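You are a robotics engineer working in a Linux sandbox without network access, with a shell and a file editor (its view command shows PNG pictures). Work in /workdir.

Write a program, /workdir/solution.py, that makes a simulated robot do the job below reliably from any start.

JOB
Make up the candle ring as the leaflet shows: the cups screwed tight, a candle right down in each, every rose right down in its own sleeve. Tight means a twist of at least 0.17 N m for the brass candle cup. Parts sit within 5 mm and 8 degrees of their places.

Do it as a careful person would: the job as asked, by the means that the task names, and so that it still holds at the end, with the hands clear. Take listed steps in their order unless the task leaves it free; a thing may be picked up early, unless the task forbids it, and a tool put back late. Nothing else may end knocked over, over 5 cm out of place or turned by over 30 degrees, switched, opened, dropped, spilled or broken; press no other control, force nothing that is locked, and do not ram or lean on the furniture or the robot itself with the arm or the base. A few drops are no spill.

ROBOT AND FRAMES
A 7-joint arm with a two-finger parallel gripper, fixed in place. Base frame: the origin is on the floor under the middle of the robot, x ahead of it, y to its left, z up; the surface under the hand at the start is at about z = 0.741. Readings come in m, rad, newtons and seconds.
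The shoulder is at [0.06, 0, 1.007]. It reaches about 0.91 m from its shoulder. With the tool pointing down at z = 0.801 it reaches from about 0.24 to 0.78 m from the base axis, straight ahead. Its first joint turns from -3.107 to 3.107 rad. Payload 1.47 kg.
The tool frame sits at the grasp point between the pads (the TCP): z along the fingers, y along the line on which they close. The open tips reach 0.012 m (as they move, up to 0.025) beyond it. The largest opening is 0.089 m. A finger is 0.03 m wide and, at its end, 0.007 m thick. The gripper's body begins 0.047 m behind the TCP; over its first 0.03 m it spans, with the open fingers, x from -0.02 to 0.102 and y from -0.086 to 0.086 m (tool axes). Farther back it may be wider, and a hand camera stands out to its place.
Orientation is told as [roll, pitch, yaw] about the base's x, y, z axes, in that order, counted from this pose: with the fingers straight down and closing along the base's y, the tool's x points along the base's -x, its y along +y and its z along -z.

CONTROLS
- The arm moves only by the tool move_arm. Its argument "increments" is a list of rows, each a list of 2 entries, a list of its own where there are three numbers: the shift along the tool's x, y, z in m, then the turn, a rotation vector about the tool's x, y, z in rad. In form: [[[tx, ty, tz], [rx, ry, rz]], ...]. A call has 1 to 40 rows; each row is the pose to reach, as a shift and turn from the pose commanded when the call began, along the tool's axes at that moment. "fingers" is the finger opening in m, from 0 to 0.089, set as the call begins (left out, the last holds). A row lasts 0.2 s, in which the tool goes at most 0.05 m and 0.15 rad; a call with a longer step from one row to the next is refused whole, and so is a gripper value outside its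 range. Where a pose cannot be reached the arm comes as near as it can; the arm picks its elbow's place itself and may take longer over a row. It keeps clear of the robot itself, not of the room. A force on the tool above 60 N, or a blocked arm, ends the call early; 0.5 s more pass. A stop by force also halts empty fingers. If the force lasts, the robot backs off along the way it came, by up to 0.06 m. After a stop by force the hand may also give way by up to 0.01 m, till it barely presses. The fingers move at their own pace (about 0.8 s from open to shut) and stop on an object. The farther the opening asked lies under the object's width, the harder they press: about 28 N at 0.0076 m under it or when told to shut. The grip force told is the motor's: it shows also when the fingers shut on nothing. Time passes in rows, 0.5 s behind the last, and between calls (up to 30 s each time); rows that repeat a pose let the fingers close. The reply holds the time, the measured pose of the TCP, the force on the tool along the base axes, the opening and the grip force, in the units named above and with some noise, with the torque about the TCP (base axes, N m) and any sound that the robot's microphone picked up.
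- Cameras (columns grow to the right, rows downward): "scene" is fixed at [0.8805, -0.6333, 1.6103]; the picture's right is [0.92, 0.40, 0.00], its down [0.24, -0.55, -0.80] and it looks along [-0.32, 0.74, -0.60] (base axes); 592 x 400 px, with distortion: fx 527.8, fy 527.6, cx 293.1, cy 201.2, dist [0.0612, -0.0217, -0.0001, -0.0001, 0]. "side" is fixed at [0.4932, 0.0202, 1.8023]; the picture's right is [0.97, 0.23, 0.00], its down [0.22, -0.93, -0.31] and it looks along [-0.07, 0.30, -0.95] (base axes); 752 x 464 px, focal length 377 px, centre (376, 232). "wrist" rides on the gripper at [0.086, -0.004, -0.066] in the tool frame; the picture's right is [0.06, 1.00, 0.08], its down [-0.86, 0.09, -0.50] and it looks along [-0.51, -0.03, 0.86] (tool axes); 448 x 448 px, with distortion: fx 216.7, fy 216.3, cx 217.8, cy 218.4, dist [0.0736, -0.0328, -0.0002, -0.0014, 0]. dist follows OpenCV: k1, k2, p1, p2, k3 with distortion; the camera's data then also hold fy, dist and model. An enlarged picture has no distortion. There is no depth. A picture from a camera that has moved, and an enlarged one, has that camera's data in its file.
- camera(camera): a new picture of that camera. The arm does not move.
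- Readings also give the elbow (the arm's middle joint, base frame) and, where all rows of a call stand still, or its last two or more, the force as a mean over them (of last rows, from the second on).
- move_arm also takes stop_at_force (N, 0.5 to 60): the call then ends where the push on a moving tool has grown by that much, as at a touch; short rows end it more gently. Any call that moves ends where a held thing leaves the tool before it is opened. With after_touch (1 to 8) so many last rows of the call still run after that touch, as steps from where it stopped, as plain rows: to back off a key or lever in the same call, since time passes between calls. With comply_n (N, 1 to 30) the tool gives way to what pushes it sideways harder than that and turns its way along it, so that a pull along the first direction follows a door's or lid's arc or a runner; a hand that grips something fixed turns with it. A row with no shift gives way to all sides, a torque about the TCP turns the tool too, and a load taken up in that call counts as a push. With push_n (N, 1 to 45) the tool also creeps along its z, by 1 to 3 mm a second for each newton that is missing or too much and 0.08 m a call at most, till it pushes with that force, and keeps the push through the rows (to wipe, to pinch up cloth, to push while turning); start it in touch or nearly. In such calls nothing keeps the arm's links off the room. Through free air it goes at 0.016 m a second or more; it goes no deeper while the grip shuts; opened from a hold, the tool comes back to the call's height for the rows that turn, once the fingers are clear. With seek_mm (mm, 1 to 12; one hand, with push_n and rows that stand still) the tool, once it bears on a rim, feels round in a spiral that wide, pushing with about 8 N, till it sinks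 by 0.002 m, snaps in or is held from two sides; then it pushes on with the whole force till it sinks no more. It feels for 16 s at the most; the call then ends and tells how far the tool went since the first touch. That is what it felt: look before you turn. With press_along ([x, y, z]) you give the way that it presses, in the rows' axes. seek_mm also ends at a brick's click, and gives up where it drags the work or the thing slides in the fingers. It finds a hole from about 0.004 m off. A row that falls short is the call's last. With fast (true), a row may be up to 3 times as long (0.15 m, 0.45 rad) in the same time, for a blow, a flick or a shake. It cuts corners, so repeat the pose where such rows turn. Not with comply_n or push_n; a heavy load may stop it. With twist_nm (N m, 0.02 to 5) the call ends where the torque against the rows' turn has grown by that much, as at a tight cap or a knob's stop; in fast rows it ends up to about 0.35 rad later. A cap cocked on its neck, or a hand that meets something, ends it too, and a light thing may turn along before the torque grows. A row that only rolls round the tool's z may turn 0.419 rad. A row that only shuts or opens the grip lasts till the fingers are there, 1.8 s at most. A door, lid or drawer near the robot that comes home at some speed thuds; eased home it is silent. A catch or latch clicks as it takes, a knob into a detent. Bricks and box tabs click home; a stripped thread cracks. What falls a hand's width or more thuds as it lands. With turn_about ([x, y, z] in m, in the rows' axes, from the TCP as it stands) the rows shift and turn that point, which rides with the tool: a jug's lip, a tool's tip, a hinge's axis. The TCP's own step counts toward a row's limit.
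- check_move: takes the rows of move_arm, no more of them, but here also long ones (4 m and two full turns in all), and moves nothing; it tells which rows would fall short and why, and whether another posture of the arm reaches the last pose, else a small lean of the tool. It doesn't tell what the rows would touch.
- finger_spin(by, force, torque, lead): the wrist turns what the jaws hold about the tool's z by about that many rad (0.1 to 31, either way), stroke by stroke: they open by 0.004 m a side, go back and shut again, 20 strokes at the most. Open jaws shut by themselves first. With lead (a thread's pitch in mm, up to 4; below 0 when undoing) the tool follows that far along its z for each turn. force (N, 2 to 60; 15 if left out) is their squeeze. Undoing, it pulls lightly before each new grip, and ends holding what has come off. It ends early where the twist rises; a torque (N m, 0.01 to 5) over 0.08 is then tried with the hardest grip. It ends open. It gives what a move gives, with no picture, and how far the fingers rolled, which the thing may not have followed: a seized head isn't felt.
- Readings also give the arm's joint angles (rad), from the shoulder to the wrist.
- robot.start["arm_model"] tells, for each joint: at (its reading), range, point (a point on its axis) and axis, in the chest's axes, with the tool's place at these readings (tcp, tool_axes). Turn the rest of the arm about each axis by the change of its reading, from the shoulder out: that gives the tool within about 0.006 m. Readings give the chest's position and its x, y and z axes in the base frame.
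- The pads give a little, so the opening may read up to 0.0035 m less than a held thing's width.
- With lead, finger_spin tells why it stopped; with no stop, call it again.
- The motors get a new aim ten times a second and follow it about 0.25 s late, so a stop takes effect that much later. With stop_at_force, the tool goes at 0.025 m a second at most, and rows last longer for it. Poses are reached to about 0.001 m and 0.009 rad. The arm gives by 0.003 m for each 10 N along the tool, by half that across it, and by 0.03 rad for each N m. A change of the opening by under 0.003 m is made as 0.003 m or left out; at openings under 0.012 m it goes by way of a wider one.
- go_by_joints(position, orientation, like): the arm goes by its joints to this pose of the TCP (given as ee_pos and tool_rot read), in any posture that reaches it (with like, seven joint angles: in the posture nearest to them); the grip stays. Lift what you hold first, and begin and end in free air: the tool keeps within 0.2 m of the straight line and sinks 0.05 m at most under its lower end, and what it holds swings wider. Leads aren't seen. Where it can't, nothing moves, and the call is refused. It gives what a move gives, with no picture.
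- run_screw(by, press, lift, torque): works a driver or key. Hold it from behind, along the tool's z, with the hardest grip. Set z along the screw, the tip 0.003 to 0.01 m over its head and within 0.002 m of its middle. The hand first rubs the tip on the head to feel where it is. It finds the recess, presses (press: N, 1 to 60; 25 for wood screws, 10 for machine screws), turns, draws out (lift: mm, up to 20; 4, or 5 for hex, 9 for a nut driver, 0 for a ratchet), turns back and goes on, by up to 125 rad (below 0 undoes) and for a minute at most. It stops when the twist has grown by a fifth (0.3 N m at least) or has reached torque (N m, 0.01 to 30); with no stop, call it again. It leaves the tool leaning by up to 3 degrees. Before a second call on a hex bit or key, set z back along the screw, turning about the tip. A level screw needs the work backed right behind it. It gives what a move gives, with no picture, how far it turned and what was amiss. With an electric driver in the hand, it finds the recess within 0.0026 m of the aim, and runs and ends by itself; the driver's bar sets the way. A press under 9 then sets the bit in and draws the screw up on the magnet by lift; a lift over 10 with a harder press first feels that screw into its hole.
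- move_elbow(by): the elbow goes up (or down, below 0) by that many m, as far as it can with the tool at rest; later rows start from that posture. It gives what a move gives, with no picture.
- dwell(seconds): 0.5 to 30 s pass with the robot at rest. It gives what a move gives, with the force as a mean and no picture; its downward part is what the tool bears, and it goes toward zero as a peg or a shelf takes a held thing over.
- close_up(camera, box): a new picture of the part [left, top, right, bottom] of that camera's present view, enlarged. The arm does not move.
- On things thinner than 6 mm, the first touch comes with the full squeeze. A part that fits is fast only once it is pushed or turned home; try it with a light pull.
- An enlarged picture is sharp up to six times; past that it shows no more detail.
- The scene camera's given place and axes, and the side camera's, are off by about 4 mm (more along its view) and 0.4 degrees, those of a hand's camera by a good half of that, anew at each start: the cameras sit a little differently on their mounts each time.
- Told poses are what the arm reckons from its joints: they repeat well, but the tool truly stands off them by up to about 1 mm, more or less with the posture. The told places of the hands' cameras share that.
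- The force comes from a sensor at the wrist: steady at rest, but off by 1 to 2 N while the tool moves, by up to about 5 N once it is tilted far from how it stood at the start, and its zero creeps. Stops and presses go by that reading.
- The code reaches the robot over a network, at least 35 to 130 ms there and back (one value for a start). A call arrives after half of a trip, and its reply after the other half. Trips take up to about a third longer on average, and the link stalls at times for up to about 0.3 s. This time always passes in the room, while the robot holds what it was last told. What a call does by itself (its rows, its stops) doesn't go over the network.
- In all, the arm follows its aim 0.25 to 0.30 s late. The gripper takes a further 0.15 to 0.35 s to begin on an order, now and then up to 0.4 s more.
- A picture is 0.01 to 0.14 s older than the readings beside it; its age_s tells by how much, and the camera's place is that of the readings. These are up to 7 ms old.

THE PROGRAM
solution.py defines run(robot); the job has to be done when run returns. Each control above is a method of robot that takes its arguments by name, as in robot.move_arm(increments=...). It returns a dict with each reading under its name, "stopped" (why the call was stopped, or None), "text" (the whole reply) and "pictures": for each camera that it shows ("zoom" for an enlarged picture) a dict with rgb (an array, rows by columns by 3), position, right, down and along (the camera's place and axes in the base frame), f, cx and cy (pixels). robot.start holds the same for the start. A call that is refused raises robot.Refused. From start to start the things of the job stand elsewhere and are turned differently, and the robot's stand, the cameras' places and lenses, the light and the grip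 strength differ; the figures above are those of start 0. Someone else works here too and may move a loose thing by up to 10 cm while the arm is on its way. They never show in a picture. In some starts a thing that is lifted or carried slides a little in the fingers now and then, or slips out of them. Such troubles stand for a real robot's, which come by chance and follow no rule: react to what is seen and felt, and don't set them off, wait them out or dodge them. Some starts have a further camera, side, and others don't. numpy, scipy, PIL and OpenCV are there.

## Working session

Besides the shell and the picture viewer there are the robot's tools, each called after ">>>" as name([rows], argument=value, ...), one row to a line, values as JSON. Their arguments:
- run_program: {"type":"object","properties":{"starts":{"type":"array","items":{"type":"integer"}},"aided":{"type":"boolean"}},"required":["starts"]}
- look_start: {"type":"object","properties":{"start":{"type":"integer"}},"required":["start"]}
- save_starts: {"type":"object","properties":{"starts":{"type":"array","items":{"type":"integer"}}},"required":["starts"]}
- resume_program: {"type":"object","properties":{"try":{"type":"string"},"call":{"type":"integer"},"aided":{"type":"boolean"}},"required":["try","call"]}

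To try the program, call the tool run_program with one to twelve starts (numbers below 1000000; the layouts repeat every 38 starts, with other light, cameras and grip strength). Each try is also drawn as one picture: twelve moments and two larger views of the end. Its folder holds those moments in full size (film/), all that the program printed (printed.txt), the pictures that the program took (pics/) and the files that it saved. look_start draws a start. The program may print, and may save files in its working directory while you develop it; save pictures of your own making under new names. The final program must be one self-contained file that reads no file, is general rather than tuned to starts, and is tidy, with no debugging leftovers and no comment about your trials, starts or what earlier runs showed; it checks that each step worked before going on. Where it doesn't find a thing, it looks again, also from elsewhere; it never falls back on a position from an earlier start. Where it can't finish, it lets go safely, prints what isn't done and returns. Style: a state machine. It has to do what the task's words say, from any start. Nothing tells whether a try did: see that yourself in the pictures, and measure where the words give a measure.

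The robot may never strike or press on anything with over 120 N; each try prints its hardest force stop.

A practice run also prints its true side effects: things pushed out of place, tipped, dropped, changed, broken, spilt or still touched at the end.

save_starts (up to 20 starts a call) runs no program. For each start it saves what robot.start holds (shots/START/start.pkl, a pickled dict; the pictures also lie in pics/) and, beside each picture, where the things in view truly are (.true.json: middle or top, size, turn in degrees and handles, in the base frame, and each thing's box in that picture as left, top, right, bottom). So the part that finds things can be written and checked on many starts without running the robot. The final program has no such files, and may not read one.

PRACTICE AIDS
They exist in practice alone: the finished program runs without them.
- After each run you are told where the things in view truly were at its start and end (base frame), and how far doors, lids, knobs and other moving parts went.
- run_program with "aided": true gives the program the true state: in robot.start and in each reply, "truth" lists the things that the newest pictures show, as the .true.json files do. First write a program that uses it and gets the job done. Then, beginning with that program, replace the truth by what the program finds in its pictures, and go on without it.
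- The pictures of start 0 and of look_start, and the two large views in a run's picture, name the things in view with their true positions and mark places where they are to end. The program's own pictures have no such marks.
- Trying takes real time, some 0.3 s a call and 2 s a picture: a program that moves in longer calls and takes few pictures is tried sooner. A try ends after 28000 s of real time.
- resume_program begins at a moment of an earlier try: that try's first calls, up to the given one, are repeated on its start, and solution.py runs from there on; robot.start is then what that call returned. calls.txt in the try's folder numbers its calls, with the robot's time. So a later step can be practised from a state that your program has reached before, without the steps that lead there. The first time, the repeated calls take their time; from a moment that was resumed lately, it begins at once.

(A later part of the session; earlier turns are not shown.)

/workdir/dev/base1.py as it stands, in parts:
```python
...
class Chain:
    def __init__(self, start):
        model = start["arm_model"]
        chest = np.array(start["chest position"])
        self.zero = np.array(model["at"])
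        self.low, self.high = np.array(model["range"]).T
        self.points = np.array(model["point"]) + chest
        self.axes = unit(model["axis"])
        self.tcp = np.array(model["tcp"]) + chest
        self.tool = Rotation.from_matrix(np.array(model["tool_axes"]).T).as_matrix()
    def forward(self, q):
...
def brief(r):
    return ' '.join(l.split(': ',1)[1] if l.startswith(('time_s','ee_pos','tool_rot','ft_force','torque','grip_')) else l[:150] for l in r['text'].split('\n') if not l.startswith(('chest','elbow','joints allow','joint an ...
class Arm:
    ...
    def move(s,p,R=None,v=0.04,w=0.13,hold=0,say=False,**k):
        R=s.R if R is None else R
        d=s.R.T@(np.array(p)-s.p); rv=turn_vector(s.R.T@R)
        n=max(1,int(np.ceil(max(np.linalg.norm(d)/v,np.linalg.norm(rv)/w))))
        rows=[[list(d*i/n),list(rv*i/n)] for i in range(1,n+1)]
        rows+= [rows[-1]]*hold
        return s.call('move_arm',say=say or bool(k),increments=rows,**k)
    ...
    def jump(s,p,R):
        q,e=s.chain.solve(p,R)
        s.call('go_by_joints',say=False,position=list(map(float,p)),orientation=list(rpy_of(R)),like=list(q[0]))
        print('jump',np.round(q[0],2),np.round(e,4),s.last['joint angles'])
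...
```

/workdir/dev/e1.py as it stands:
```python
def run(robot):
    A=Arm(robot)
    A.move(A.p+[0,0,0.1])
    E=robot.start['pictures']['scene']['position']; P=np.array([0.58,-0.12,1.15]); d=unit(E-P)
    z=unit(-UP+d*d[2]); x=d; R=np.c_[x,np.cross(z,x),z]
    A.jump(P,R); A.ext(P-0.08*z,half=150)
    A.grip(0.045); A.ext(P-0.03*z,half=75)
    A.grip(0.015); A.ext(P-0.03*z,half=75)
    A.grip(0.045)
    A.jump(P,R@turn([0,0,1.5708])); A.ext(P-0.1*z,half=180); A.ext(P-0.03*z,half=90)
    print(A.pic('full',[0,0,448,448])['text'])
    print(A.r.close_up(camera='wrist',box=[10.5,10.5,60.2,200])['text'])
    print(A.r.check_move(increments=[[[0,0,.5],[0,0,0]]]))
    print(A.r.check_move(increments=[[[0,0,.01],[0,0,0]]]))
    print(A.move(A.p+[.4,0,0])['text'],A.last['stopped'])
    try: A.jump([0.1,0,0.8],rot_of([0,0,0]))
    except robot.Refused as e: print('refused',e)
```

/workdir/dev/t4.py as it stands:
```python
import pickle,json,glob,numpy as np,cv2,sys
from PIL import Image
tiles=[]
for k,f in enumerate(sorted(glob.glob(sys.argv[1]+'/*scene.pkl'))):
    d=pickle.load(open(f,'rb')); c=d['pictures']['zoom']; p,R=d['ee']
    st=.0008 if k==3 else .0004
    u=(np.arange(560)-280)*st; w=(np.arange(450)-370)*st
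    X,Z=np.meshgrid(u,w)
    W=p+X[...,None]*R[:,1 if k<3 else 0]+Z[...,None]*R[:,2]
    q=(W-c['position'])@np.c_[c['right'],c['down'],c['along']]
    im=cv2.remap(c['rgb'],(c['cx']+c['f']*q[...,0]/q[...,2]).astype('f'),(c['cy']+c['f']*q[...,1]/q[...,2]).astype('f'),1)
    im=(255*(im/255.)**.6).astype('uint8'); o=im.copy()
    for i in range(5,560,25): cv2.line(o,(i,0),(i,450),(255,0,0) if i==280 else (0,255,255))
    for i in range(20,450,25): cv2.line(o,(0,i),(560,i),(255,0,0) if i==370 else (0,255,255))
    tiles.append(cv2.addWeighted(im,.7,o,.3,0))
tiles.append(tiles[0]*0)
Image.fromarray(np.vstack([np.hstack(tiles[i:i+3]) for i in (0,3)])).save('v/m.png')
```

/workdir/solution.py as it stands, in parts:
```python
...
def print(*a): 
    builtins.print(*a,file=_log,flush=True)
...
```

```bash
cd /workdir; d=$(ls -d runs/* | tail -1); cut -c1-600 $d/log.txt | grep -v chest; python3 dev/t4.py $d
```

```text
jump [-0.02 -0.11  0.    1.83 -0.62  1.12  1.21] [0.] [0.035, -0.105, -0.049, 1.826, -0.628, 1.126, 1.223]
move_arm {'fingers': 0.045} -> 7.8 [0.58,-0.1197,1.15] [0.0,0.662,2.098] [-0.6,0.0,-0.1] [0.0,-0.07,0.03] 0.0452 0.1
move_arm {'fingers': 0.015} -> 9.3 [0.58,-0.1197,1.1501] [0.0,0.662,2.098] [-0.6,0.0,-0.1] [0.0,-0.07,0.03] 0.0151 0.1
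move_arm {'fingers': 0.045} -> 10.6 [0.58,-0.1197,1.15] [0.0,0.662,2.098] [-0.6,0.0,-0.1] [0.0,-0.07,0.03] 0.0452 0.1
jump [-0.02 -0.11  0.    1.83 -0.62  1.12  2.78] [0.] [-0.033, -0.108, 0.012, 1.833, -0.62, 1.115, 2.786]
1.00 times; it has an f, cx and cy of its own
2.44 times; it has an f, cx and cy of its own
{'stopped': None, 'text': 'every row is in reach', 'every row is in reach': '', 'truth': [{'name': 'vine candle ring', 'centre': [0.426, 0.332, 0.777], 'size': [0.259, 0.262, 0.072], 'yaw': 133.0, 'tilt': 0, 'foot_top_z': [0.741, 0.813]}, {'name': 'cream taper candle', 'centre': [0.538, 0.207, 0.809], 'size': [0.019, 0.019, 0.117], 'yaw': -86.0, 'tilt': 0, 'foot_top_z': [0.751, 0.868]}, {'name': 'cream taper candle', 'centre': [0.591, 0.163, 0.809], 'size': [0.019, 0.019, 0.117], 'yaw': 178.0, 'tilt': 0, 'foot_top_z': [0.751, 0.868]}, {'name': 'cream taper candle', 'centre': [0.645, 0.12, 0.80
{'stopped': None, 'text': 'every row is in reach', 'every row is in reach': '', 'truth': [{'name': 'vine candle ring', 'centre': [0.426, 0.332, 0.777], 'size': [0.259, 0.262, 0.072], 'yaw': 133.0, 'tilt': 0, 'foot_top_z': [0.741, 0.813]}, {'name': 'cream taper candle', 'centre': [0.538, 0.207, 0.809], 'size': [0.019, 0.019, 0.117], 'yaw': -86.0, 'tilt': 0, 'foot_top_z': [0.751, 0.868]}, {'name': 'cream taper candle', 'centre': [0.591, 0.163, 0.809], 'size': [0.019, 0.019, 0.117], 'yaw': 178.0, 'tilt': 0, 'foot_top_z': [0.751, 0.868]}, {'name': 'cream taper candle', 'centre': [0.645, 0.12, 0.80
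time_s: 15.5
ee_pos: [0.7761, -0.1204, 1.1516]
tool_rot: [-0.656, -0.005, 0.532]
ft_force: [-1.0, -0.1, 1.0]
torque: [0.07, -0.05, 0.06]
grip_width: 0.0452
grip_force: 0.1
joint angles: [0.016, 0.887, -0.026, 0.401, -0.534, 1.492, 2.557]
elbow: [0.3199, 0.003, 1.1509]
out of reach, approached as far as the arm can: row 5 (row 5: the arm is stretched; short by 0.003 m and 0.0 rad)
joints allow a turn about the tool's z of: [0.524, -5.585]
refused it found no way there; nothing moved
```

View /workdir/v/m.png

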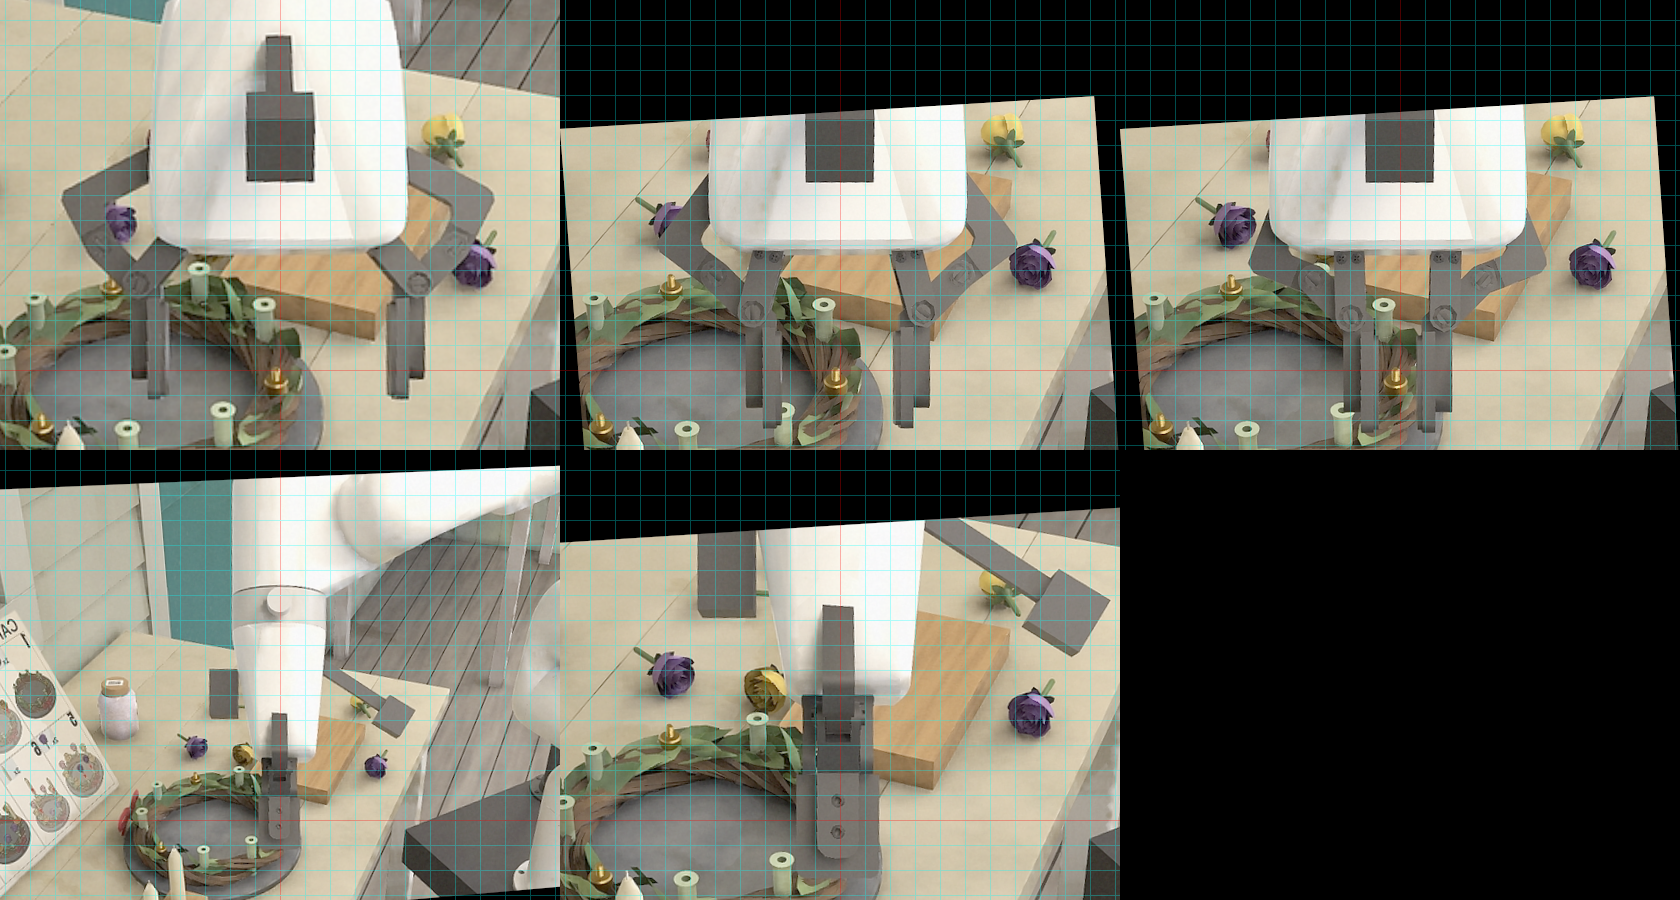

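```bash
cd /workdir; mkdir -p src; cat > src/10_geometry.py <<'E'
"""Makes up the candle ring as its leaflet shows: cups, roses, candles.

The job is a state machine (class Job). The ring, the parts, the leaflet and whatever
else stands about are found with the hand camera, heights are checked by touch, and
every step is checked by force and by sight before the next one begins.
Lengths are in metres and angles in radians.
"""
import itertools

import cv2
import numpy as np
from scipy import ndimage
from scipy.optimize import least_squares
from scipy.spatial import cKDTree
from scipy.spatial.transform import Rotation

DEG = np.pi / 180
UP = np.array([0.0, 0.0, 1.0])
TOOL_DOWN = np.diag([-1.0, 1.0, -1.0])
WIDE_OPEN = 0.089


class Trouble(Exception):
    """A step did not work out; the message says what was seen or felt."""


class Slipped(Trouble):
    """The held part has left the fingers."""


# ---------------------------------------------------------------- geometry

def norm(vector):
    return np.linalg.norm(vector, axis=-1)


def unit(vector):
    vector = np.asarray(vector, float)
    return vector / np.maximum(norm(vector)[..., None], 1e-12)


def turn(vector):
    return Rotation.from_rotvec(vector).as_matrix()


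def turn_vector(matrix):
    return Rotation.from_matrix(matrix).as_rotvec()


def wrap(angle):
    return (angle + np.pi) % (2 * np.pi) - np.pi


def round_about(count):
    return np.arange(count) * 2 * np.pi / count


def heading(angle):
    """Level unit vectors at these compass angles."""
    return np.stack([np.cos(angle), np.sin(angle), np.zeros(np.shape(angle))], -1)


def bearing(vector):
    return np.arctan2(vector[..., 1], vector[..., 0])


def between(a, b):
    return np.arccos(np.clip(np.sum(unit(a) * unit(b), -1), -1, 1))


def across(axis):
    """Two unit vectors square to the axis and to each other."""
    first = unit(np.cross(axis, UP if abs(axis[2]) < 0.7 else [0.0, 1.0, 0.0]))
    return first, np.cross(axis, first)


def swing(a, b):
    """The smallest turn that takes direction a to direction b."""
    normal = np.cross(a, b)
    return turn(between(a, b) * (unit(normal) if norm(normal) > 1e-9 else across(a)[0]))


def attitude(yaw, lean=0.0):
    """Tool axes with the camera's side toward yaw and the fingers leaning that way."""
    return turn(UP * (yaw + np.pi)) @ TOOL_DOWN @ turn([0.0, lean, 0.0])


def at_height(point, z):
    return np.array([point[0], point[1], z])


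def lattice(centre, half, step, u=(1.0, 0.0, 0.0), v=(0.0, 1.0, 0.0)):
    """A square of points about the centre; columns run along u and rows along v."""
    count = int(round(half / step))
    ticks = np.arange(-count, count + 1) * step
    return centre + ticks[None, :, None] * np.array(u) + ticks[:, None, None] * np.array(v)


def crossing(eyes, rays):
    """The point nearest to all the rays, and by how much each one misses it."""
    eyes, rays = np.array(eyes), np.array(rays)
    flatten = np.eye(3) - rays[:, :, None] * rays[:, None, :]
    point = np.linalg.lstsq(flatten.sum(0), np.einsum("nij,nj->i", flatten, eyes), rcond=None)[0]
    return point, norm(np.einsum("nij,nj->ni", flatten, point - eyes))


def disc(radius):
    size = 2 * max(1, int(round(radius))) + 1
    return cv2.getStructuringElement(cv2.MORPH_ELLIPSE, (size, size))


def band_mean(image, inner, outer):
    """The mean over a ring-shaped band about each pixel."""
    reach = int(np.ceil(outer))
    radius = np.hypot(*np.mgrid[-reach:reach + 1, -reach:reach + 1])
    kernel = ((radius >= inner) & (radius <= outer)).astype(np.float32)
    return cv2.filter2D(np.float32(image), -1, kernel / kernel.sum())


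def peaks(score, apart, least, count):
    """Row and column of the highest local maxima, the best first."""
    top = (score == ndimage.maximum_filter(score, 2 * int(apart) + 1)) & (score > least)
    found = []
    for cell in np.argwhere(top)[np.argsort(-score[top])]:
        if len(found) < count and all(norm(cell - np.array(other)) > apart for other in found):
            found.append(tuple(cell))
    return found


class View:
    """A picture with its pinhole camera, corrected by a small shift and turn."""

    def __init__(self, picture, fix=np.zeros(6)):
        self.rgb = np.asarray(picture["rgb"], np.uint8)
        self.focal = float(picture["f"])
        self.middle = np.array([picture["cx"], picture["cy"]], float)
        self.told_eye = np.array(picture["position"], float)
        axes = np.column_stack([picture["right"], picture["down"], picture["along"]])
        self.told_axes = Rotation.from_matrix(axes).as_matrix()
        self.unmasked = np.ones(self.rgb.shape[:2], np.uint8)
        self.correct(fix)

    def correct(self, fix):
        self.eye = self.told_eye + self.told_axes @ fix[:3]
        self.axes = self.told_axes @ turn(fix[3:])

    def depth(self, points):
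        return (points - self.eye) @ self.axes[:, 2]

    def project(self, points):
        local = (points - self.eye) @ self.axes
        return self.middle + self.focal * local[..., :2] / np.maximum(local[..., 2:], 1e-3)

    def ray(self, pixels):
        flat = (np.asarray(pixels, float) - self.middle) / self.focal
        return unit(flat @ self.axes[:, :2].T + self.axes[:, 2])

    def on_level(self, pixels, z):
        rays = self.ray(pixels)
        return self.eye + rays * (z - self.eye[2]) / np.minimum(rays[..., 2:], -1e-3)

    def read(self, pixels, image=None):
        """The picture, or an image of its size, at a table of pixels; 0 outside."""
        image = np.float32(self.rgb if image is None else image)
        return cv2.remap(image, np.float32(np.clip(pixels, -9, 9999)), None, cv2.INTER_LINEAR)

    def sample(self, points, image=None):
        return self.read(self.project(points), image)

    def shows(self, points):
        """Which of a table of points lie in the picture and not behind the hand."""
        return self.sample(points, self.unmasked) > 0.99

    def mask(self, corners):
        hull = cv2.convexHull(np.int32(np.clip(self.project(corners), -5000, 5000)))
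        cv2.fillConvexPoly(self.unmasked, hull, 0)
E
cat > src/20_arm.py <<'E'


# ---------------------------------------------------------------- the arm

def finger_reach(opening):
    """How far the finger tips stand out beyond the TCP; the fingers swing on links."""
    return np.sqrt(0.055 ** 2 - (opening / 2 - 0.009) ** 2) - 0.030


def hand_balls(opening, lens):
    """The hand as rows of x, y, z and radius in the tool frame."""
    tip, half = finger_reach(opening), opening / 2
    back = tip - np.arange(6) * 0.008
    balls = []
    for side in (-1, 1):
        faces = side * (half + np.array([0.0, 0.008]))
        balls += itertools.product(np.linspace(-0.016, 0.016, 5), faces, back, [0.0])
        balls += itertools.product((-0.008, 0.008), [side * (half + 0.0145)], back[1:], [0.0])
        balls += [(0.0, side * (half + 0.011 + 0.03 * k), tip - 0.047 - 0.027 * k, 0.012)
                  for k in np.linspace(0, 1, 4)]
    for z, radius in ((-0.068, 0.029), (-0.095, 0.033), (-0.125, 0.038)):
        balls += [(0.003, y, z, radius) for y in (-0.03, -0.01, 0.01, 0.03)]
    balls += [(-0.043, 0.0, -0.1, 0.028), (0.06, 0.0, -0.105, 0.016)]
    balls += [(*(lens + [0.005, 0.0, -0.016]), 0.023)]
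    balls += [(0.0, 0.0, z, 0.048) for z in (-0.16, -0.195, -0.23, -0.265)]
    return np.array(balls)


def hand_blocks(opening):
    """The corners of convex blocks that cover what the hand camera sees of the hand."""
    tip, half = finger_reach(opening) + 0.003, opening / 2
    blocks = [list(itertools.product((-0.02, 0.031), (-0.06, 0.06), (-0.044, -0.07)))]
    for side in (-1, 1):
        inner, outer = side * (half - 0.002), side * (half + 0.017)
        blocks.append(list(itertools.product((-0.018, 0.018), (inner, outer), (tip, tip - 0.055))))
        corners = ((inner, tip - 0.04), (outer, tip - 0.04), (side * (half + 0.058), tip - 0.068),
                   (side * (half + 0.05), -0.08), (side * 0.012, -0.08))
        blocks.append([(x, y, z) for x in (-0.017, 0.017) for y, z in corners])
    return [np.array(block) for block in blocks]


class Chain:
    """The arm's kinematics, for many postures at once."""

    def __init__(self, start):
        model, chest = start["arm_model"], np.array(start["chest position"])
        self.zero = np.array(model["at"])
        self.low, self.high = np.array(model["range"]).T + [[0.1], [-0.1]]
        self.low[3] = 0.55
        self.points = np.array(model["point"]) + chest
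        self.axes = unit(model["axis"])
        self.tcp = np.array(model["tcp"]) + chest
        self.tool = Rotation.from_matrix(np.array(model["tool_axes"]).T).as_matrix()
        self.shoulder = self.points[0]

    def forward(self, joints):
        """The TCP, the tool's axes, and a point and direction of each joint's axis."""
        joints = np.atleast_2d(joints)
        frame, shift = np.tile(np.eye(3), (len(joints), 1, 1)), np.zeros((len(joints), 3))
        points, axes = [], []
        for angle, zero, point, axis in zip(joints.T, self.zero, self.points, self.axes):
            points.append(frame @ point + shift)
            axes.append(frame @ axis)
            frame = frame @ turn(np.outer(angle - zero, axis))
            shift = points[-1] - frame @ point
        return frame @ self.tcp + shift, frame @ self.tool, np.stack(points, 1), np.stack(axes, 1)

    def solve(self, places, tools, seed=None):
        """Elbow-up postures for these poses, and which of the poses they reach."""
        places, tools = np.atleast_2d(places), np.reshape(tools, (-1, 3, 3))
        joints = np.tile([0.0, 0.0, 0.0, 1.8, 0.0, 1.3, 0.0], (len(places), 1))
        if seed is None:
            joints[:, 0] = bearing(places - self.shoulder)
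            joints[:, 6] = wrap(joints[:, 0] - bearing(tools[:, :, 1]) - np.pi / 2)
        else:
            joints[:] = seed
        for count in range(30):
            place, tool, points, axes = self.forward(joints)
            miss = np.hstack([places - place, 0.3 * turn_vector(tools @ tool.swapaxes(1, 2))])
            effect = np.concatenate([np.cross(axes, place[:, None] - points), 0.3 * axes], 2)
            jacobian = effect.swapaxes(1, 2)
            ease = -joints * [0, 0, 0.5, 0, 0.15, 0, 0] * (count < 22)
            rest = miss[..., None] - jacobian @ ease[..., None]
            step = ease + (effect @ np.linalg.solve(jacobian @ effect + 1e-4 * np.eye(6), rest))[..., 0]
            step /= np.maximum(1.0, np.abs(step).max(1, keepdims=True) / 0.4)
            joints = np.clip(joints + step, self.low - 0.2, self.high + 0.2)
        inside = np.all((joints > self.low) & (joints < self.high), 1)
        return joints, inside & (norm(miss) < 0.001)


class Arm:
    """Moves, grips and takes pictures; keeps the latest readings."""

    def __init__(self, robot, room):
        self.robot, self.room = robot, room
        self.chain = Chain(robot.start)
        self.load = None
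        self.fix = np.zeros(6)
        self.mounts = []
        self.note(robot.start)
        self.picture()

    def note(self, reply):
        self.place = np.array(reply["ee_pos"])
        self.tool = Rotation.from_euler("xyz", reply["tool_rot"]).as_matrix() @ TOOL_DOWN
        self.joints = np.array(reply["joint angles"])
        self.opening = reply["grip_width"]
        self.force = np.array(reply.get("mean force", reply["ft_force"]))
        self.torque = np.array(reply["torque"])

    def call(self, control, **arguments):
        """Runs a control and tells why it stopped early, if it did."""
        try:
            reply = getattr(self.robot, control)(**arguments)
        except self.robot.Refused as refusal:
            raise Trouble(f"{control} was refused: {refusal}") from refusal
        self.note(reply)
        if self.load is not None and self.opening < 0.5 * self.load.width:
            raise Slipped(f"the {self.load.part.name} slipped out of the fingers")
        return reply["stopped"]

    # -- pictures

    @property
    def lens(self):
        """The hand camera's place and axes in the tool frame."""
        places, axes = zip(*self.mounts)
        axes = Rotation.from_matrix(np.mean(axes, 0)).as_matrix()
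        return np.mean(places, 0) + axes @ self.fix[:3], axes @ turn(self.fix[3:])

    def picture(self, target=None, radius=None):
        """A picture of the hand camera: all it sees, or enlarged to a ball about a target."""
        lens = self.robot.start["pictures"]["wrist"]
        size = len(lens["rgb"])
        middle, half = np.full(2, size / 2), size / 2
        if target is not None:
            place, axes = self.lens
            local = ((target - self.place) @ self.tool - place) @ axes
            flat = local[:2] / max(local[2], 0.02)
            bulge = lens["dist"][0] * (flat @ flat) if "dist" in lens else 0.0
            half = np.clip(lens["f"] * radius * norm(local) / max(local[2], 0.02) ** 2, size / 12, half)
            middle = np.array([lens["cx"], lens["cy"]]) + lens["f"] * flat * (1 + bulge)
            middle = np.clip(middle, half, size - half)
        box = np.round(np.concatenate([middle - half, middle + half])).astype(int).tolist()
        view = View(self.robot.close_up(camera="wrist", box=box)["pictures"]["zoom"], self.fix)
        self.mounts.append(((view.told_eye - self.place) @ self.tool, self.tool.T @ view.told_axes))
        self.tool = view.axes @ self.lens[1].T
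        for block in hand_blocks(self.opening):
            view.mask(self.place + block @ self.tool.T)
        return view

    # -- straight moves

    def line(self, place, tool=None, step=0.03, **options):
        """Goes straight to a pose, by this step for each row."""
        shift = (place - self.place) @ self.tool
        twist = np.zeros(3) if tool is None else turn_vector(self.tool.T @ tool)
        count = int(np.clip(np.ceil(max(norm(shift) / step, norm(twist) / 0.12)), 1, 40))
        rows = [[(shift * k).tolist(), (twist * k).tolist()] for k in np.arange(1, count + 1) / count]
        return self.call("move_arm", increments=rows, **options)

    def feel(self, place, tool=None, force=4.0, step=0.005):
        """Goes slowly to a pose and tells whether a touch ended the move."""
        return bool(self.line(place, tool, step, stop_at_force=force))

    def settle(self, place, tool=None, within=0.0004):
        """Takes up the last fraction of a millimetre."""
        for _ in range(3):
            askew = tool is not None and norm(turn_vector(self.tool.T @ tool)) > 0.012
            if askew or norm(place - self.place) > within:
                self.line(place, tool if askew else None, 0.004)

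    def stay(self, rows=1, **options):
        return self.call("move_arm", increments=[[[0, 0, 0], [0, 0, 0]]] * rows, **options)

    def fingers(self, opening):
        opening = float(np.clip(opening, 0.0, WIDE_OPEN))
        if abs(opening - self.opening) > 0.002:
            self.stay(fingers=opening)

    def press(self, force, rows=6, **options):
        """Presses straight down."""
        return self.stay(rows, push_n=force, press_along=(-UP @ self.tool).tolist(), **options)

    def roll(self, angle, step, **options):
        """Turns about the tool's z."""
        count = int(np.clip(np.ceil(abs(angle) / step), 1, 40))
        rows = [[[0, 0, 0], [0, 0, float(angle * k / count)]] for k in range(1, count + 1)]
        return self.call("move_arm", increments=rows, **options)

    # -- planned moves

    def balls(self, joints, opening):
        """The hand and the arm in these postures: middles, and their radii."""
        place, tool, points, _ = self.chain.forward(joints)
        hand = hand_balls(opening, self.lens[0])
        share = np.linspace(0, 1, 6)[:, None]
        forearm = points[:, 3:4] * share + points[:, 5:6] * (1 - share)
        middles = np.concatenate([place[:, None] + hand[:, :3] @ tool.swapaxes(1, 2), forearm], 1)
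        return middles, np.concatenate([hand[:, 3], np.full(6, 0.065)])

    def leeway(self, joints, opening=None, ignore=()):
        """The least gap between the room and the arm, with what it holds, in each posture."""
        middles, radii = self.balls(joints, self.opening if opening is None else opening)
        if self.load is not None:
            place, tool = self.chain.forward(joints)[:2]
            held = self.load.balls()
            middles = np.concatenate([middles, place[:, None] + held[:, :3] @ tool.swapaxes(1, 2)], 1)
            radii = np.concatenate([radii, held[:, 3]])
        gaps = np.minimum(self.room.distance(middles, ignore), middles[..., 2] - self.room.table)
        return (gaps - radii).min(1)

    def raised(self, joints, level):
        """A like posture with the TCP at least at this level, drawn in or out if need be."""
        place, tool = (value[0] for value in self.chain.forward(joints)[:2])
        if place[2] > level - 0.01:
            return joints
        outward = heading(bearing(place - self.chain.shoulder))
        places = at_height(place, level) + np.outer([0, -0.02, -0.05, 0.05, -0.1, 0.1, -0.2], outward)
        postures, reached = self.chain.solve(places, np.tile(tool, (len(places), 1, 1)), joints)
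        reached &= self.leeway(postures) > 0.005
        return postures[np.argmax(reached)] if reached.any() else joints

    def route(self, goal):
        """The lowest way by the joints to a posture that keeps off everything known."""
        ends = np.array([self.joints, goal])
        places, end_gaps = self.chain.forward(ends)[0], self.leeway(ends)
        best, best_lack = None, np.inf
        for rise in (0.0, 0.03, 0.06, 0.1, 0.14, 0.19, 0.25, 0.32):
            level = places[:, 2].min() + rise
            stops = [self.joints, self.raised(self.joints, level), self.raised(goal, level), goal]
            path = np.vstack([np.linspace(a, b, 2 + int(np.abs((b - a) * LEVERS).sum() / 0.015))
                              for a, b in zip(stops, stops[1:])])
            away = np.abs((path[:, None] - ends) * LEVERS).sum(2)
            wanted = np.minimum(0.022, (end_gaps - 0.003 + 0.06 * away).min(1))
            lack = (wanted - self.leeway(path)).max()
            if lack < best_lack - 0.001:
                best, best_lack = [b for a, b in zip(stops, stops[1:]) if b is not a], lack
            if lack <= 0:
                break
        if best_lack > 0.012:
            raise Trouble("there is no free way for the arm")
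        return best

    def travel(self, place, tool, goal=None):
        """Goes through free air to a pose."""
        if goal is None:
            (goal,), (reached,) = self.chain.solve(place, tool)
            if not reached:
                raise Trouble("a pose is out of reach")
        for stop in self.route(goal):
            spot, axes = (place, tool) if stop is goal else (v[0] for v in self.chain.forward(stop)[:2])
            angles = Rotation.from_matrix(axes @ TOOL_DOWN).as_euler("xyz")
            stopped = self.call("go_by_joints", position=spot.tolist(),
                                orientation=angles.tolist(), like=stop.tolist())
            if stopped or norm(self.place - spot) > 0.01:
                raise Trouble(f"the arm did not get where it was sent: {stopped}")

    def effort(self, postures):
        return np.abs((postures - self.joints) * LEVERS).sum(-1)

    def go_to_best(self, places, tools, costs=0.0, gap=0.025):
        """Goes to the handiest of several poses and tells which one that is."""
        postures, reached = self.chain.solve(places, tools)
        costs = costs + self.effort(postures)
        usable = np.flatnonzero(reached & (self.leeway(postures) > gap))
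        for index in sorted(usable, key=lambda k: costs[k])[:3]:
            try:
                self.travel(np.asarray(places[index]), tools[index], postures[index])
                return index
            except Slipped:
                raise
            except Trouble:
                continue
        raise Trouble("no pose for the hand is both free and in reach")

    def aim(self, eyes, tools, costs=0.0):
        """Brings the hand camera to the handiest of several places."""
        return self.go_to_best(np.array(eyes) - np.array(tools) @ self.lens[0], tools, costs)
E
sed -i 's/^WIDE_OPEN = 0.089/WIDE_OPEN = 0.089\nLEVERS = np.array([0.5, 0.5, 0.3, 0.4, 0.2, 0.2, 0.08])  # hand travel per radian of each joint/' src/10_geometry.py
cat > src/40_ring.py <<'E'


# ---------------------------------------------------------------- colours and the ring

class Palette:
    """Tells colours apart by how they differ from the table's, whatever the light."""

    def __init__(self, table_rgb):
        self.red, self.blue = self.ratios(np.asarray(table_rgb, float))

    @staticmethod
    def ratios(rgb):
        logs = np.log(np.float32(rgb) + 6)
        return logs[..., 0] - logs[..., 1], logs[..., 2] - logs[..., 1]

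    def tints(self, rgb):
        """How much redder and how much bluer than the table, against green."""
        red, blue = self.ratios(rgb)
        return red - self.red, blue - self.blue

    def green(self, rgb):
        red, blue = self.tints(rgb)
        return ramp(-red, 0.12, 0.24) * ramp(red + blue, 0.05, -0.1)

    def scarlet(self, rgb):
        red, blue = self.tints(rgb)
        return ramp(red, 0.5, 0.7) * ramp(blue, -0.1, 0.1)


def ramp(value, none, full):
    return np.clip((value - none) / (full - none), 0.0, 1.0)


def table_colour(view, centre):
    """The commonest light colour round about a point of the table."""
    grid = lattice(centre, 0.3, 0.006)
    colours = view.sample(grid)[view.shows(grid)]
    colours = colours[colours[:, 1] >= np.median(colours[:, 1])]
    tints = np.column_stack(Palette.ratios(colours))
    crowd = cKDTree(tints).query_ball_point(tints, 0.025, return_length=True)
    return np.median(colours[crowd >= 0.8 * crowd.max()], 0)


def find_wreaths(view, level):
    """Places and radii of leafy rings about a dark middle, taken to lie at this level."""
    step = 0.004
    grid = lattice(view.on_level(view.middle, level), 0.55, step)
    table = table_colour(view, grid[len(grid) // 2, len(grid) // 2])
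    rgb, shown = view.sample(grid), view.shows(grid)
    green = Palette(table).green(rgb) * shown
    dark = (rgb[..., 0] < 0.72 * table[0]) * shown * (1 - green)
    radii = np.arange(0.07, 0.17, 0.008) / step
    scores = np.array([band_mean(np.sqrt(band_mean(green, 0, 0.2 * r).clip(0)), 0.9 * r, 1.1 * r)
                       * band_mean(dark, 0, 0.6 * r) ** 3 for r in radii])
    return [(grid[cell], radii[scores[:, cell[0], cell[1]].argmax()] * step)
            for cell in peaks(scores.max(0), 25, 0.2, 2)]


class Ring:
    """The ring's pose and size. Its seats are told as angles from the bow."""

    SLEEVES = np.array([20, 100, 140, 220, 260, 340]) * DEG
    STUDS = np.array([60, 180, 300]) * DEG
    RADIUS = 0.099
    HEIGHT = 0.072

    def __init__(self, centre, radius, bow):
        self.centre, self.radius, self.bow = np.array(centre, float), radius, bow
        self.tall = 1.0

    @property
    def wide(self):
        """The kit's widths, like its heights (tall), as a share of the catalogue's."""
        return self.radius / self.RADIUS

    @property
    def table(self):
        return self.centre[2] - self.HEIGHT * self.tall

    def seat(self, angle, height=HEIGHT):
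        """The point of a seat's axis at this catalogue height over the table."""
        return (self.centre + self.radius * heading(self.bow + angle)
                + UP * (height - self.HEIGHT) * self.tall)


def find_ring(view, palette, centre, radius):
    """The ring by its sleeves and its bow, taken to lie at the level of the centre."""
    step = radius / 130
    grid = lattice(centre, 1.7 * radius, step)
    rgb = cv2.GaussianBlur(view.sample(grid), (0, 0), 1.0)
    red, _ = palette.tints(rgb)
    pale = rgb[..., 1] * ramp(-red, 0.04, 0.12)
    score = np.zeros(pale.shape, np.float32)
    for reach in (6.0, 7.0, 8.2):
        shifts = np.round(reach * heading(round_about(12))[:, :2]).astype(int)
        rim = np.sort([np.roll(pale, shift, (0, 1)) for shift in shifts], 0)[1]
        score = np.maximum(score, rim - band_mean(rgb[..., 1], 0, 2))
    spots = np.array([grid[cell][:2] @ [1, 1j] for cell in peaks(score, 12, 12, 12)])
    pattern = np.exp(1j * Ring.SLEEVES)
    best, most = None, 3
    for (a, b), (i, j) in itertools.product(itertools.permutations(spots, 2), ((0, 2), (1, 3), (0, 3))):
        size = (b - a) / (pattern[j] - pattern[i])
        middle = a - size * pattern[i]
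        misses = np.abs(middle + size * pattern[:, None] - spots).min(1) / abs(size)
        count = np.sum(1 - misses[misses < 0.05])
        if count > most and 0.75 < abs(size) / radius < 1.3 and abs(middle - centre[:2] @ [1, 1j]) < radius / 2:
            best, most = Ring([middle.real, middle.imag, centre[2]], abs(size), np.angle(size)), count
    if best is None:
        return None
    scarlet = palette.scarlet(rgb)
    sides = best.bow + round_about(3)
    ribbon = [scarlet[norm(grid - best.centre - 1.15 * best.radius * heading(side)) < 0.4 * best.radius].sum()
              for side in sides]
    best.bow = sides[np.argmax(ribbon)]
    return best if max(ribbon) > 40 + 2 * np.median(ribbon) else None
E
```

```text
(no output)
```

```bash
cd /workdir; cat > dev/collect.py <<'E'

import pickle, json, glob, os, re, builtins, traceback
class Room:
    def __init__(s, table): s.table=table
    def distance(s, points, ignore=()):
        return norm(points[...,:2]-[-0.11,0.175])-0.04
def run(robot):
    log=open('log.txt','w'); P=lambda *a: print(*a,file=log,flush=True)
    D={}
    try: collect(robot,D,P)
    except Exception: P(traceback.format_exc())
    def strip(v):
        if isinstance(v,View): return dict(v.__dict__,isview=1)
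        if isinstance(v,(list,tuple)): return [strip(x) for x in v]
        if isinstance(v,dict): return {k:strip(x) for k,x in v.items()}
        return v
    pickle.dump(strip(D),open('data.pkl','wb'))
def collect(robot,D,P):
    start=int(re.search(r'start(\d+)',os.getcwd()).group(1))
    level=robot.start['ee_pos'][2]-0.32
    room=Room(level+0.1); arm=Arm(robot,room); sh=arm.chain.shoulder
    def down(eye):
        y=bearing(eye-sh); arm.aim([eye,eye-0.04*UP,eye-0.08*heading(y)],[attitude(y,30*DEG)]*3,np.array([0,1,2])); return arm.picture()
    arm.line(arm.place+0.06*UP)
    v=down(at_height(sh+0.45*heading(0.2),level+0.5)); D['first']=v; D['level']=level
    found=find_wreaths(v,level+0.04); P(found)
    c,r=found[0]; pal=Palette(table_colour(v,c)); D['table_rgb']=table_colour(v,c)
    y=bearing(c-sh); rings=[];vs=[]
    for side in (-1,1):
        yaw=y+side*1.3
        arm.aim([at_height(c+0.09*heading(yaw),level+0.38)],[attitude(yaw,0)])
        w=arm.picture(c,1.9*r); vs.append(w); rings.append(find_ring(w,pal,c,r)); D['pair']=vs; D['c']=(c,r)
    centre,miss=crossing([w.eye for w in vs],[unit(g.centre-w.eye) for g,w in zip(rings,vs)])
    ring=Ring(centre,rings[0].radius*vs[0].depth(centre)/vs[0].depth(rings[0].centre),rings[0].bow)
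    P(centre,miss,ring.radius,[wrap(g.bow)/DEG for g in rings]); D['ring']=(ring.centre,ring.radius,ring.bow)
    room.table=ring.table; D['cal']=[]
    for off,h,yaw in ((0,.16,2.4),(0,.16,0.8),(0,.16,-0.8),(0,.16,-2.4),(0,.26,-1.6),(.09,.2,-1.6),(.09,.2,0),(.09,.2,1.6)):
        arm.travel(centre+h*UP+off*heading(y+yaw),attitude(y+yaw)); D['cal'].append(arm.picture(centre,1.3*ring.radius))
    D['touch']=[]
    arm.fingers(0)
    k=min(ring.SLEEVES,key=lambda a:norm(ring.seat(a)-sh)); s=ring.seat(k)
    arm.travel(s+0.12*UP,attitude(y)); arm.line(s+0.04*UP); t=arm.feel(s+0.01*UP,force=3,step=0.002); D['touch'].append((k,t,arm.place,arm.force))
    arm.line(s+0.12*UP); arm.line(centre+0.12*UP); arm.feel(centre-0.015*UP); t=arm.feel(centre-0.07*UP,force=3,step=0.002); D['touch'].append((0,t,arm.place,arm.force))
    P(D['touch'],arm.opening)
    arm.line(centre+0.2*UP,fingers=WIDE_OPEN)
    D['survey']=[]
    for rad,sg in ((0.40,1),(0.54,-1)):
        for b in np.linspace(-45,45,7)*DEG*sg:
            D['survey'].append(down(at_height(sh+rad*heading(y+b),ring.table+0.42)))
    arm.aim([centre+0.26*UP],[attitude(y,85*DEG)]); D['leaf']=[arm.picture()]
    for k in (-.12,0,.12): D['leaf'].append(arm.picture(centre+0.28*heading(y)+k*heading(y+np.pi/2)+0.05*UP,0.17))
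    th={}
    for f in glob.glob(f'/workdir/shots/{start}/pics/*.true.json'):
        for t in json.load(open(f))['things']: th[(t['name'],tuple(t['centre']))]=t
    D['truth']=list(th.values()); D['parts']=[]; D['lens']=arm.lens
    arm.travel(centre+0.2*UP,attitude(y))
    for t in sorted([t for t in th.values() if t['name'].endswith(('rose pick','cup'))],key=lambda t:bearing(np.array(t['centre'])-sh)):
        X=np.array(t['centre']); used=[]; vs=[]
        for n in range(3):
            opts=[(yy,ll) for yy in round_about(18) for ll in np.array([-15,0,15,30])*DEG if all(abs(wrap(yy-u))>70*DEG for u in used)]
            eyes=[X+0.28*(heading(yy)*np.sin(35*DEG)+UP*np.cos(35*DEG)) for yy,ll in opts]
            cost=np.array([abs(ll)+5*max(0,(e-centre)@heading(y)-0.1) for (yy,ll),e in zip(opts,eyes)])
            try: i=arm.aim(eyes,[attitude(*o) for o in opts],cost)
            except Trouble as e: P(t['name'],n,e); break
            used.append(opts[i][0]); vs.append(arm.picture(X,0.065))
        D['parts'].append((t,vs))
    D['mounts']=arm.mounts
    P('done')
E
cat src/10* src/20* src/40* dev/collect.py > solution.py
```

```text
(no output)
```

>>> run_program(starts=[0,1], aided=true)

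```text
start 0: the program ran to its end; ended at 12 s after 8 calls; force stops 0; side effects: none; picture: runs/012_start0/film.png
truly, at the start (base frame, m): vine candle ring middle [0.426, 0.332, 0.777], turned 133.0 degrees; cream taper candle middle [0.538, 0.207, 0.809], turned -86.0 degrees; cream taper candle middle [0.591, 0.163, 0.809], turned 178.0 degrees; cream taper candle middle [0.645, 0.12, 0.809], turned -66.0 degrees; pink rose pick middle [0.229, 0.635, 0.76], turned 128.0 degrees; yellow rose pick middle [0.034, 0.51, 0.76], turned -163.0 degrees; purple rose pick middle [0.344, 0.568, 0.76], turned -11.0 degrees; purple rose pick middle [0.104, 0.363, 0.76], turned 54.0 degrees; yellow rose pick middle [0.268, 0.498, 0.76], turned 63.0 degrees; pink rose pick middle [0.148, 0.658, 0.76], turned 175.0 degrees; brass candle cup middle [0.504, 0.141, 0.76], turned -122.0 degrees; brass candle cup middle [0.546, 0.089, 0.76], turned -57.0 degrees; brass candle cup middle [0.606, -0.024, 0.76], turned -62.0 degrees; candle block middle [0.591, 0.163, 0.756], turned -39.0 degrees
truly, at the end (base frame, m):

start 1: the program ran to its end; ended at 167 s after 123 calls; force stops 0; side effects: none; picture: runs/012_start1/film.png
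truly, at the start (base frame, m): vine candle ring middle [0.474, 0.271, 0.837], turned -49.0 degrees; cream taper candle middle [0.684, 0.181, 0.87], turned 0.0 degrees; cream taper candle middle [0.721, 0.104, 0.87], turned 41.0 degrees; cream taper candle middle [0.757, 0.027, 0.87], turned -130.0 degrees; pink rose pick middle [0.046, 0.453, 0.834], turned 139.0 degrees; yellow rose pick middle [0.164, 0.366, 0.834], turned -12.0 degrees; purple rose pick middle [0.322, 0.632, 0.834], turned -162.0 degrees; purple rose pick middle [0.106, 0.544, 0.834], turned 147.0 degrees; yellow rose pick middle [0.206, 0.262, 0.834], turned -139.0 degrees; pink rose pick middle [0.276, 0.524, 0.834], turned -48.0 degrees; brass candle cup middle [0.444, 0.031, 0.819], turned -83.0 degrees; brass candle cup middle [0.55, 0.005, 0.819], turned 127.0 degrees; brass candle cup middle [0.653, -0.093, 0.819], turned 66.0 degrees
truly, at the end (base frame, m):
```

```bash
cd /workdir; for d in $(ls -d runs/* | tail -2); do cat $d/log.txt; done
```

```text
[(array([0.41800772, 0.36644211, 0.7438    ]), np.float64(0.10200000000000004))]
Traceback (most recent call last):
  File "solution.py", line 581, in run
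    try: collect(robot,D,P)
         ~~~~~~~^^^^^^^^^^^
  File "solution.py", line 604, in collect
    centre,miss=crossing([w.eye for w in vs],[unit(g.centre-w.eye) for g,w in zip(rings,vs)])
                                                   ^^^^^^^^
AttributeError: 'NoneType' object has no attribute 'centre'

[(array([0.48529626, 0.26436147, 0.8767    ]), np.float64(0.11000000000000004))]
[0.47457564 0.27151238 0.87486834] [0.00243446 0.00243446] 0.11744447781421667 [np.float64(-139.33006028458948), np.float64(-139.3645824496972)]
[(np.float64(5.934119456780721), True, array([0.3648, 0.2306, 0.8971]), array([-0.3, -0.1,  0.4])), (0, True, array([0.4739, 0.2716, 0.8362]), array([-0.2, -0.1,  0.3]))] 0.0
done
```

```bash
cd /workdir; python3 - <<'E'
s=open('dev/collect.py').read()
s=s.replace("w=arm.picture(c,1.9*r); vs.append(w); rings.append(find_ring(w,pal,c,r))","c2,r2=find_wreaths(arm.picture(),level+0.04)[0]; w=arm.picture(c2,1.7*r2); vs.append(w); rings.append(find_ring(w,pal,c2,r2))")
s=s.replace("arm.aim([at_height(c+0.09*heading(yaw),level+0.38)],[attitude(yaw,0)])","arm.aim([at_height(c+0.1*heading(yaw),level+0.42)],[attitude(yaw,10*DEG)])")
open('dev/collect.py','w').write(s)
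E
cat src/10* src/20* src/40* dev/collect.py > solution.py
```

```text
(no output)
```

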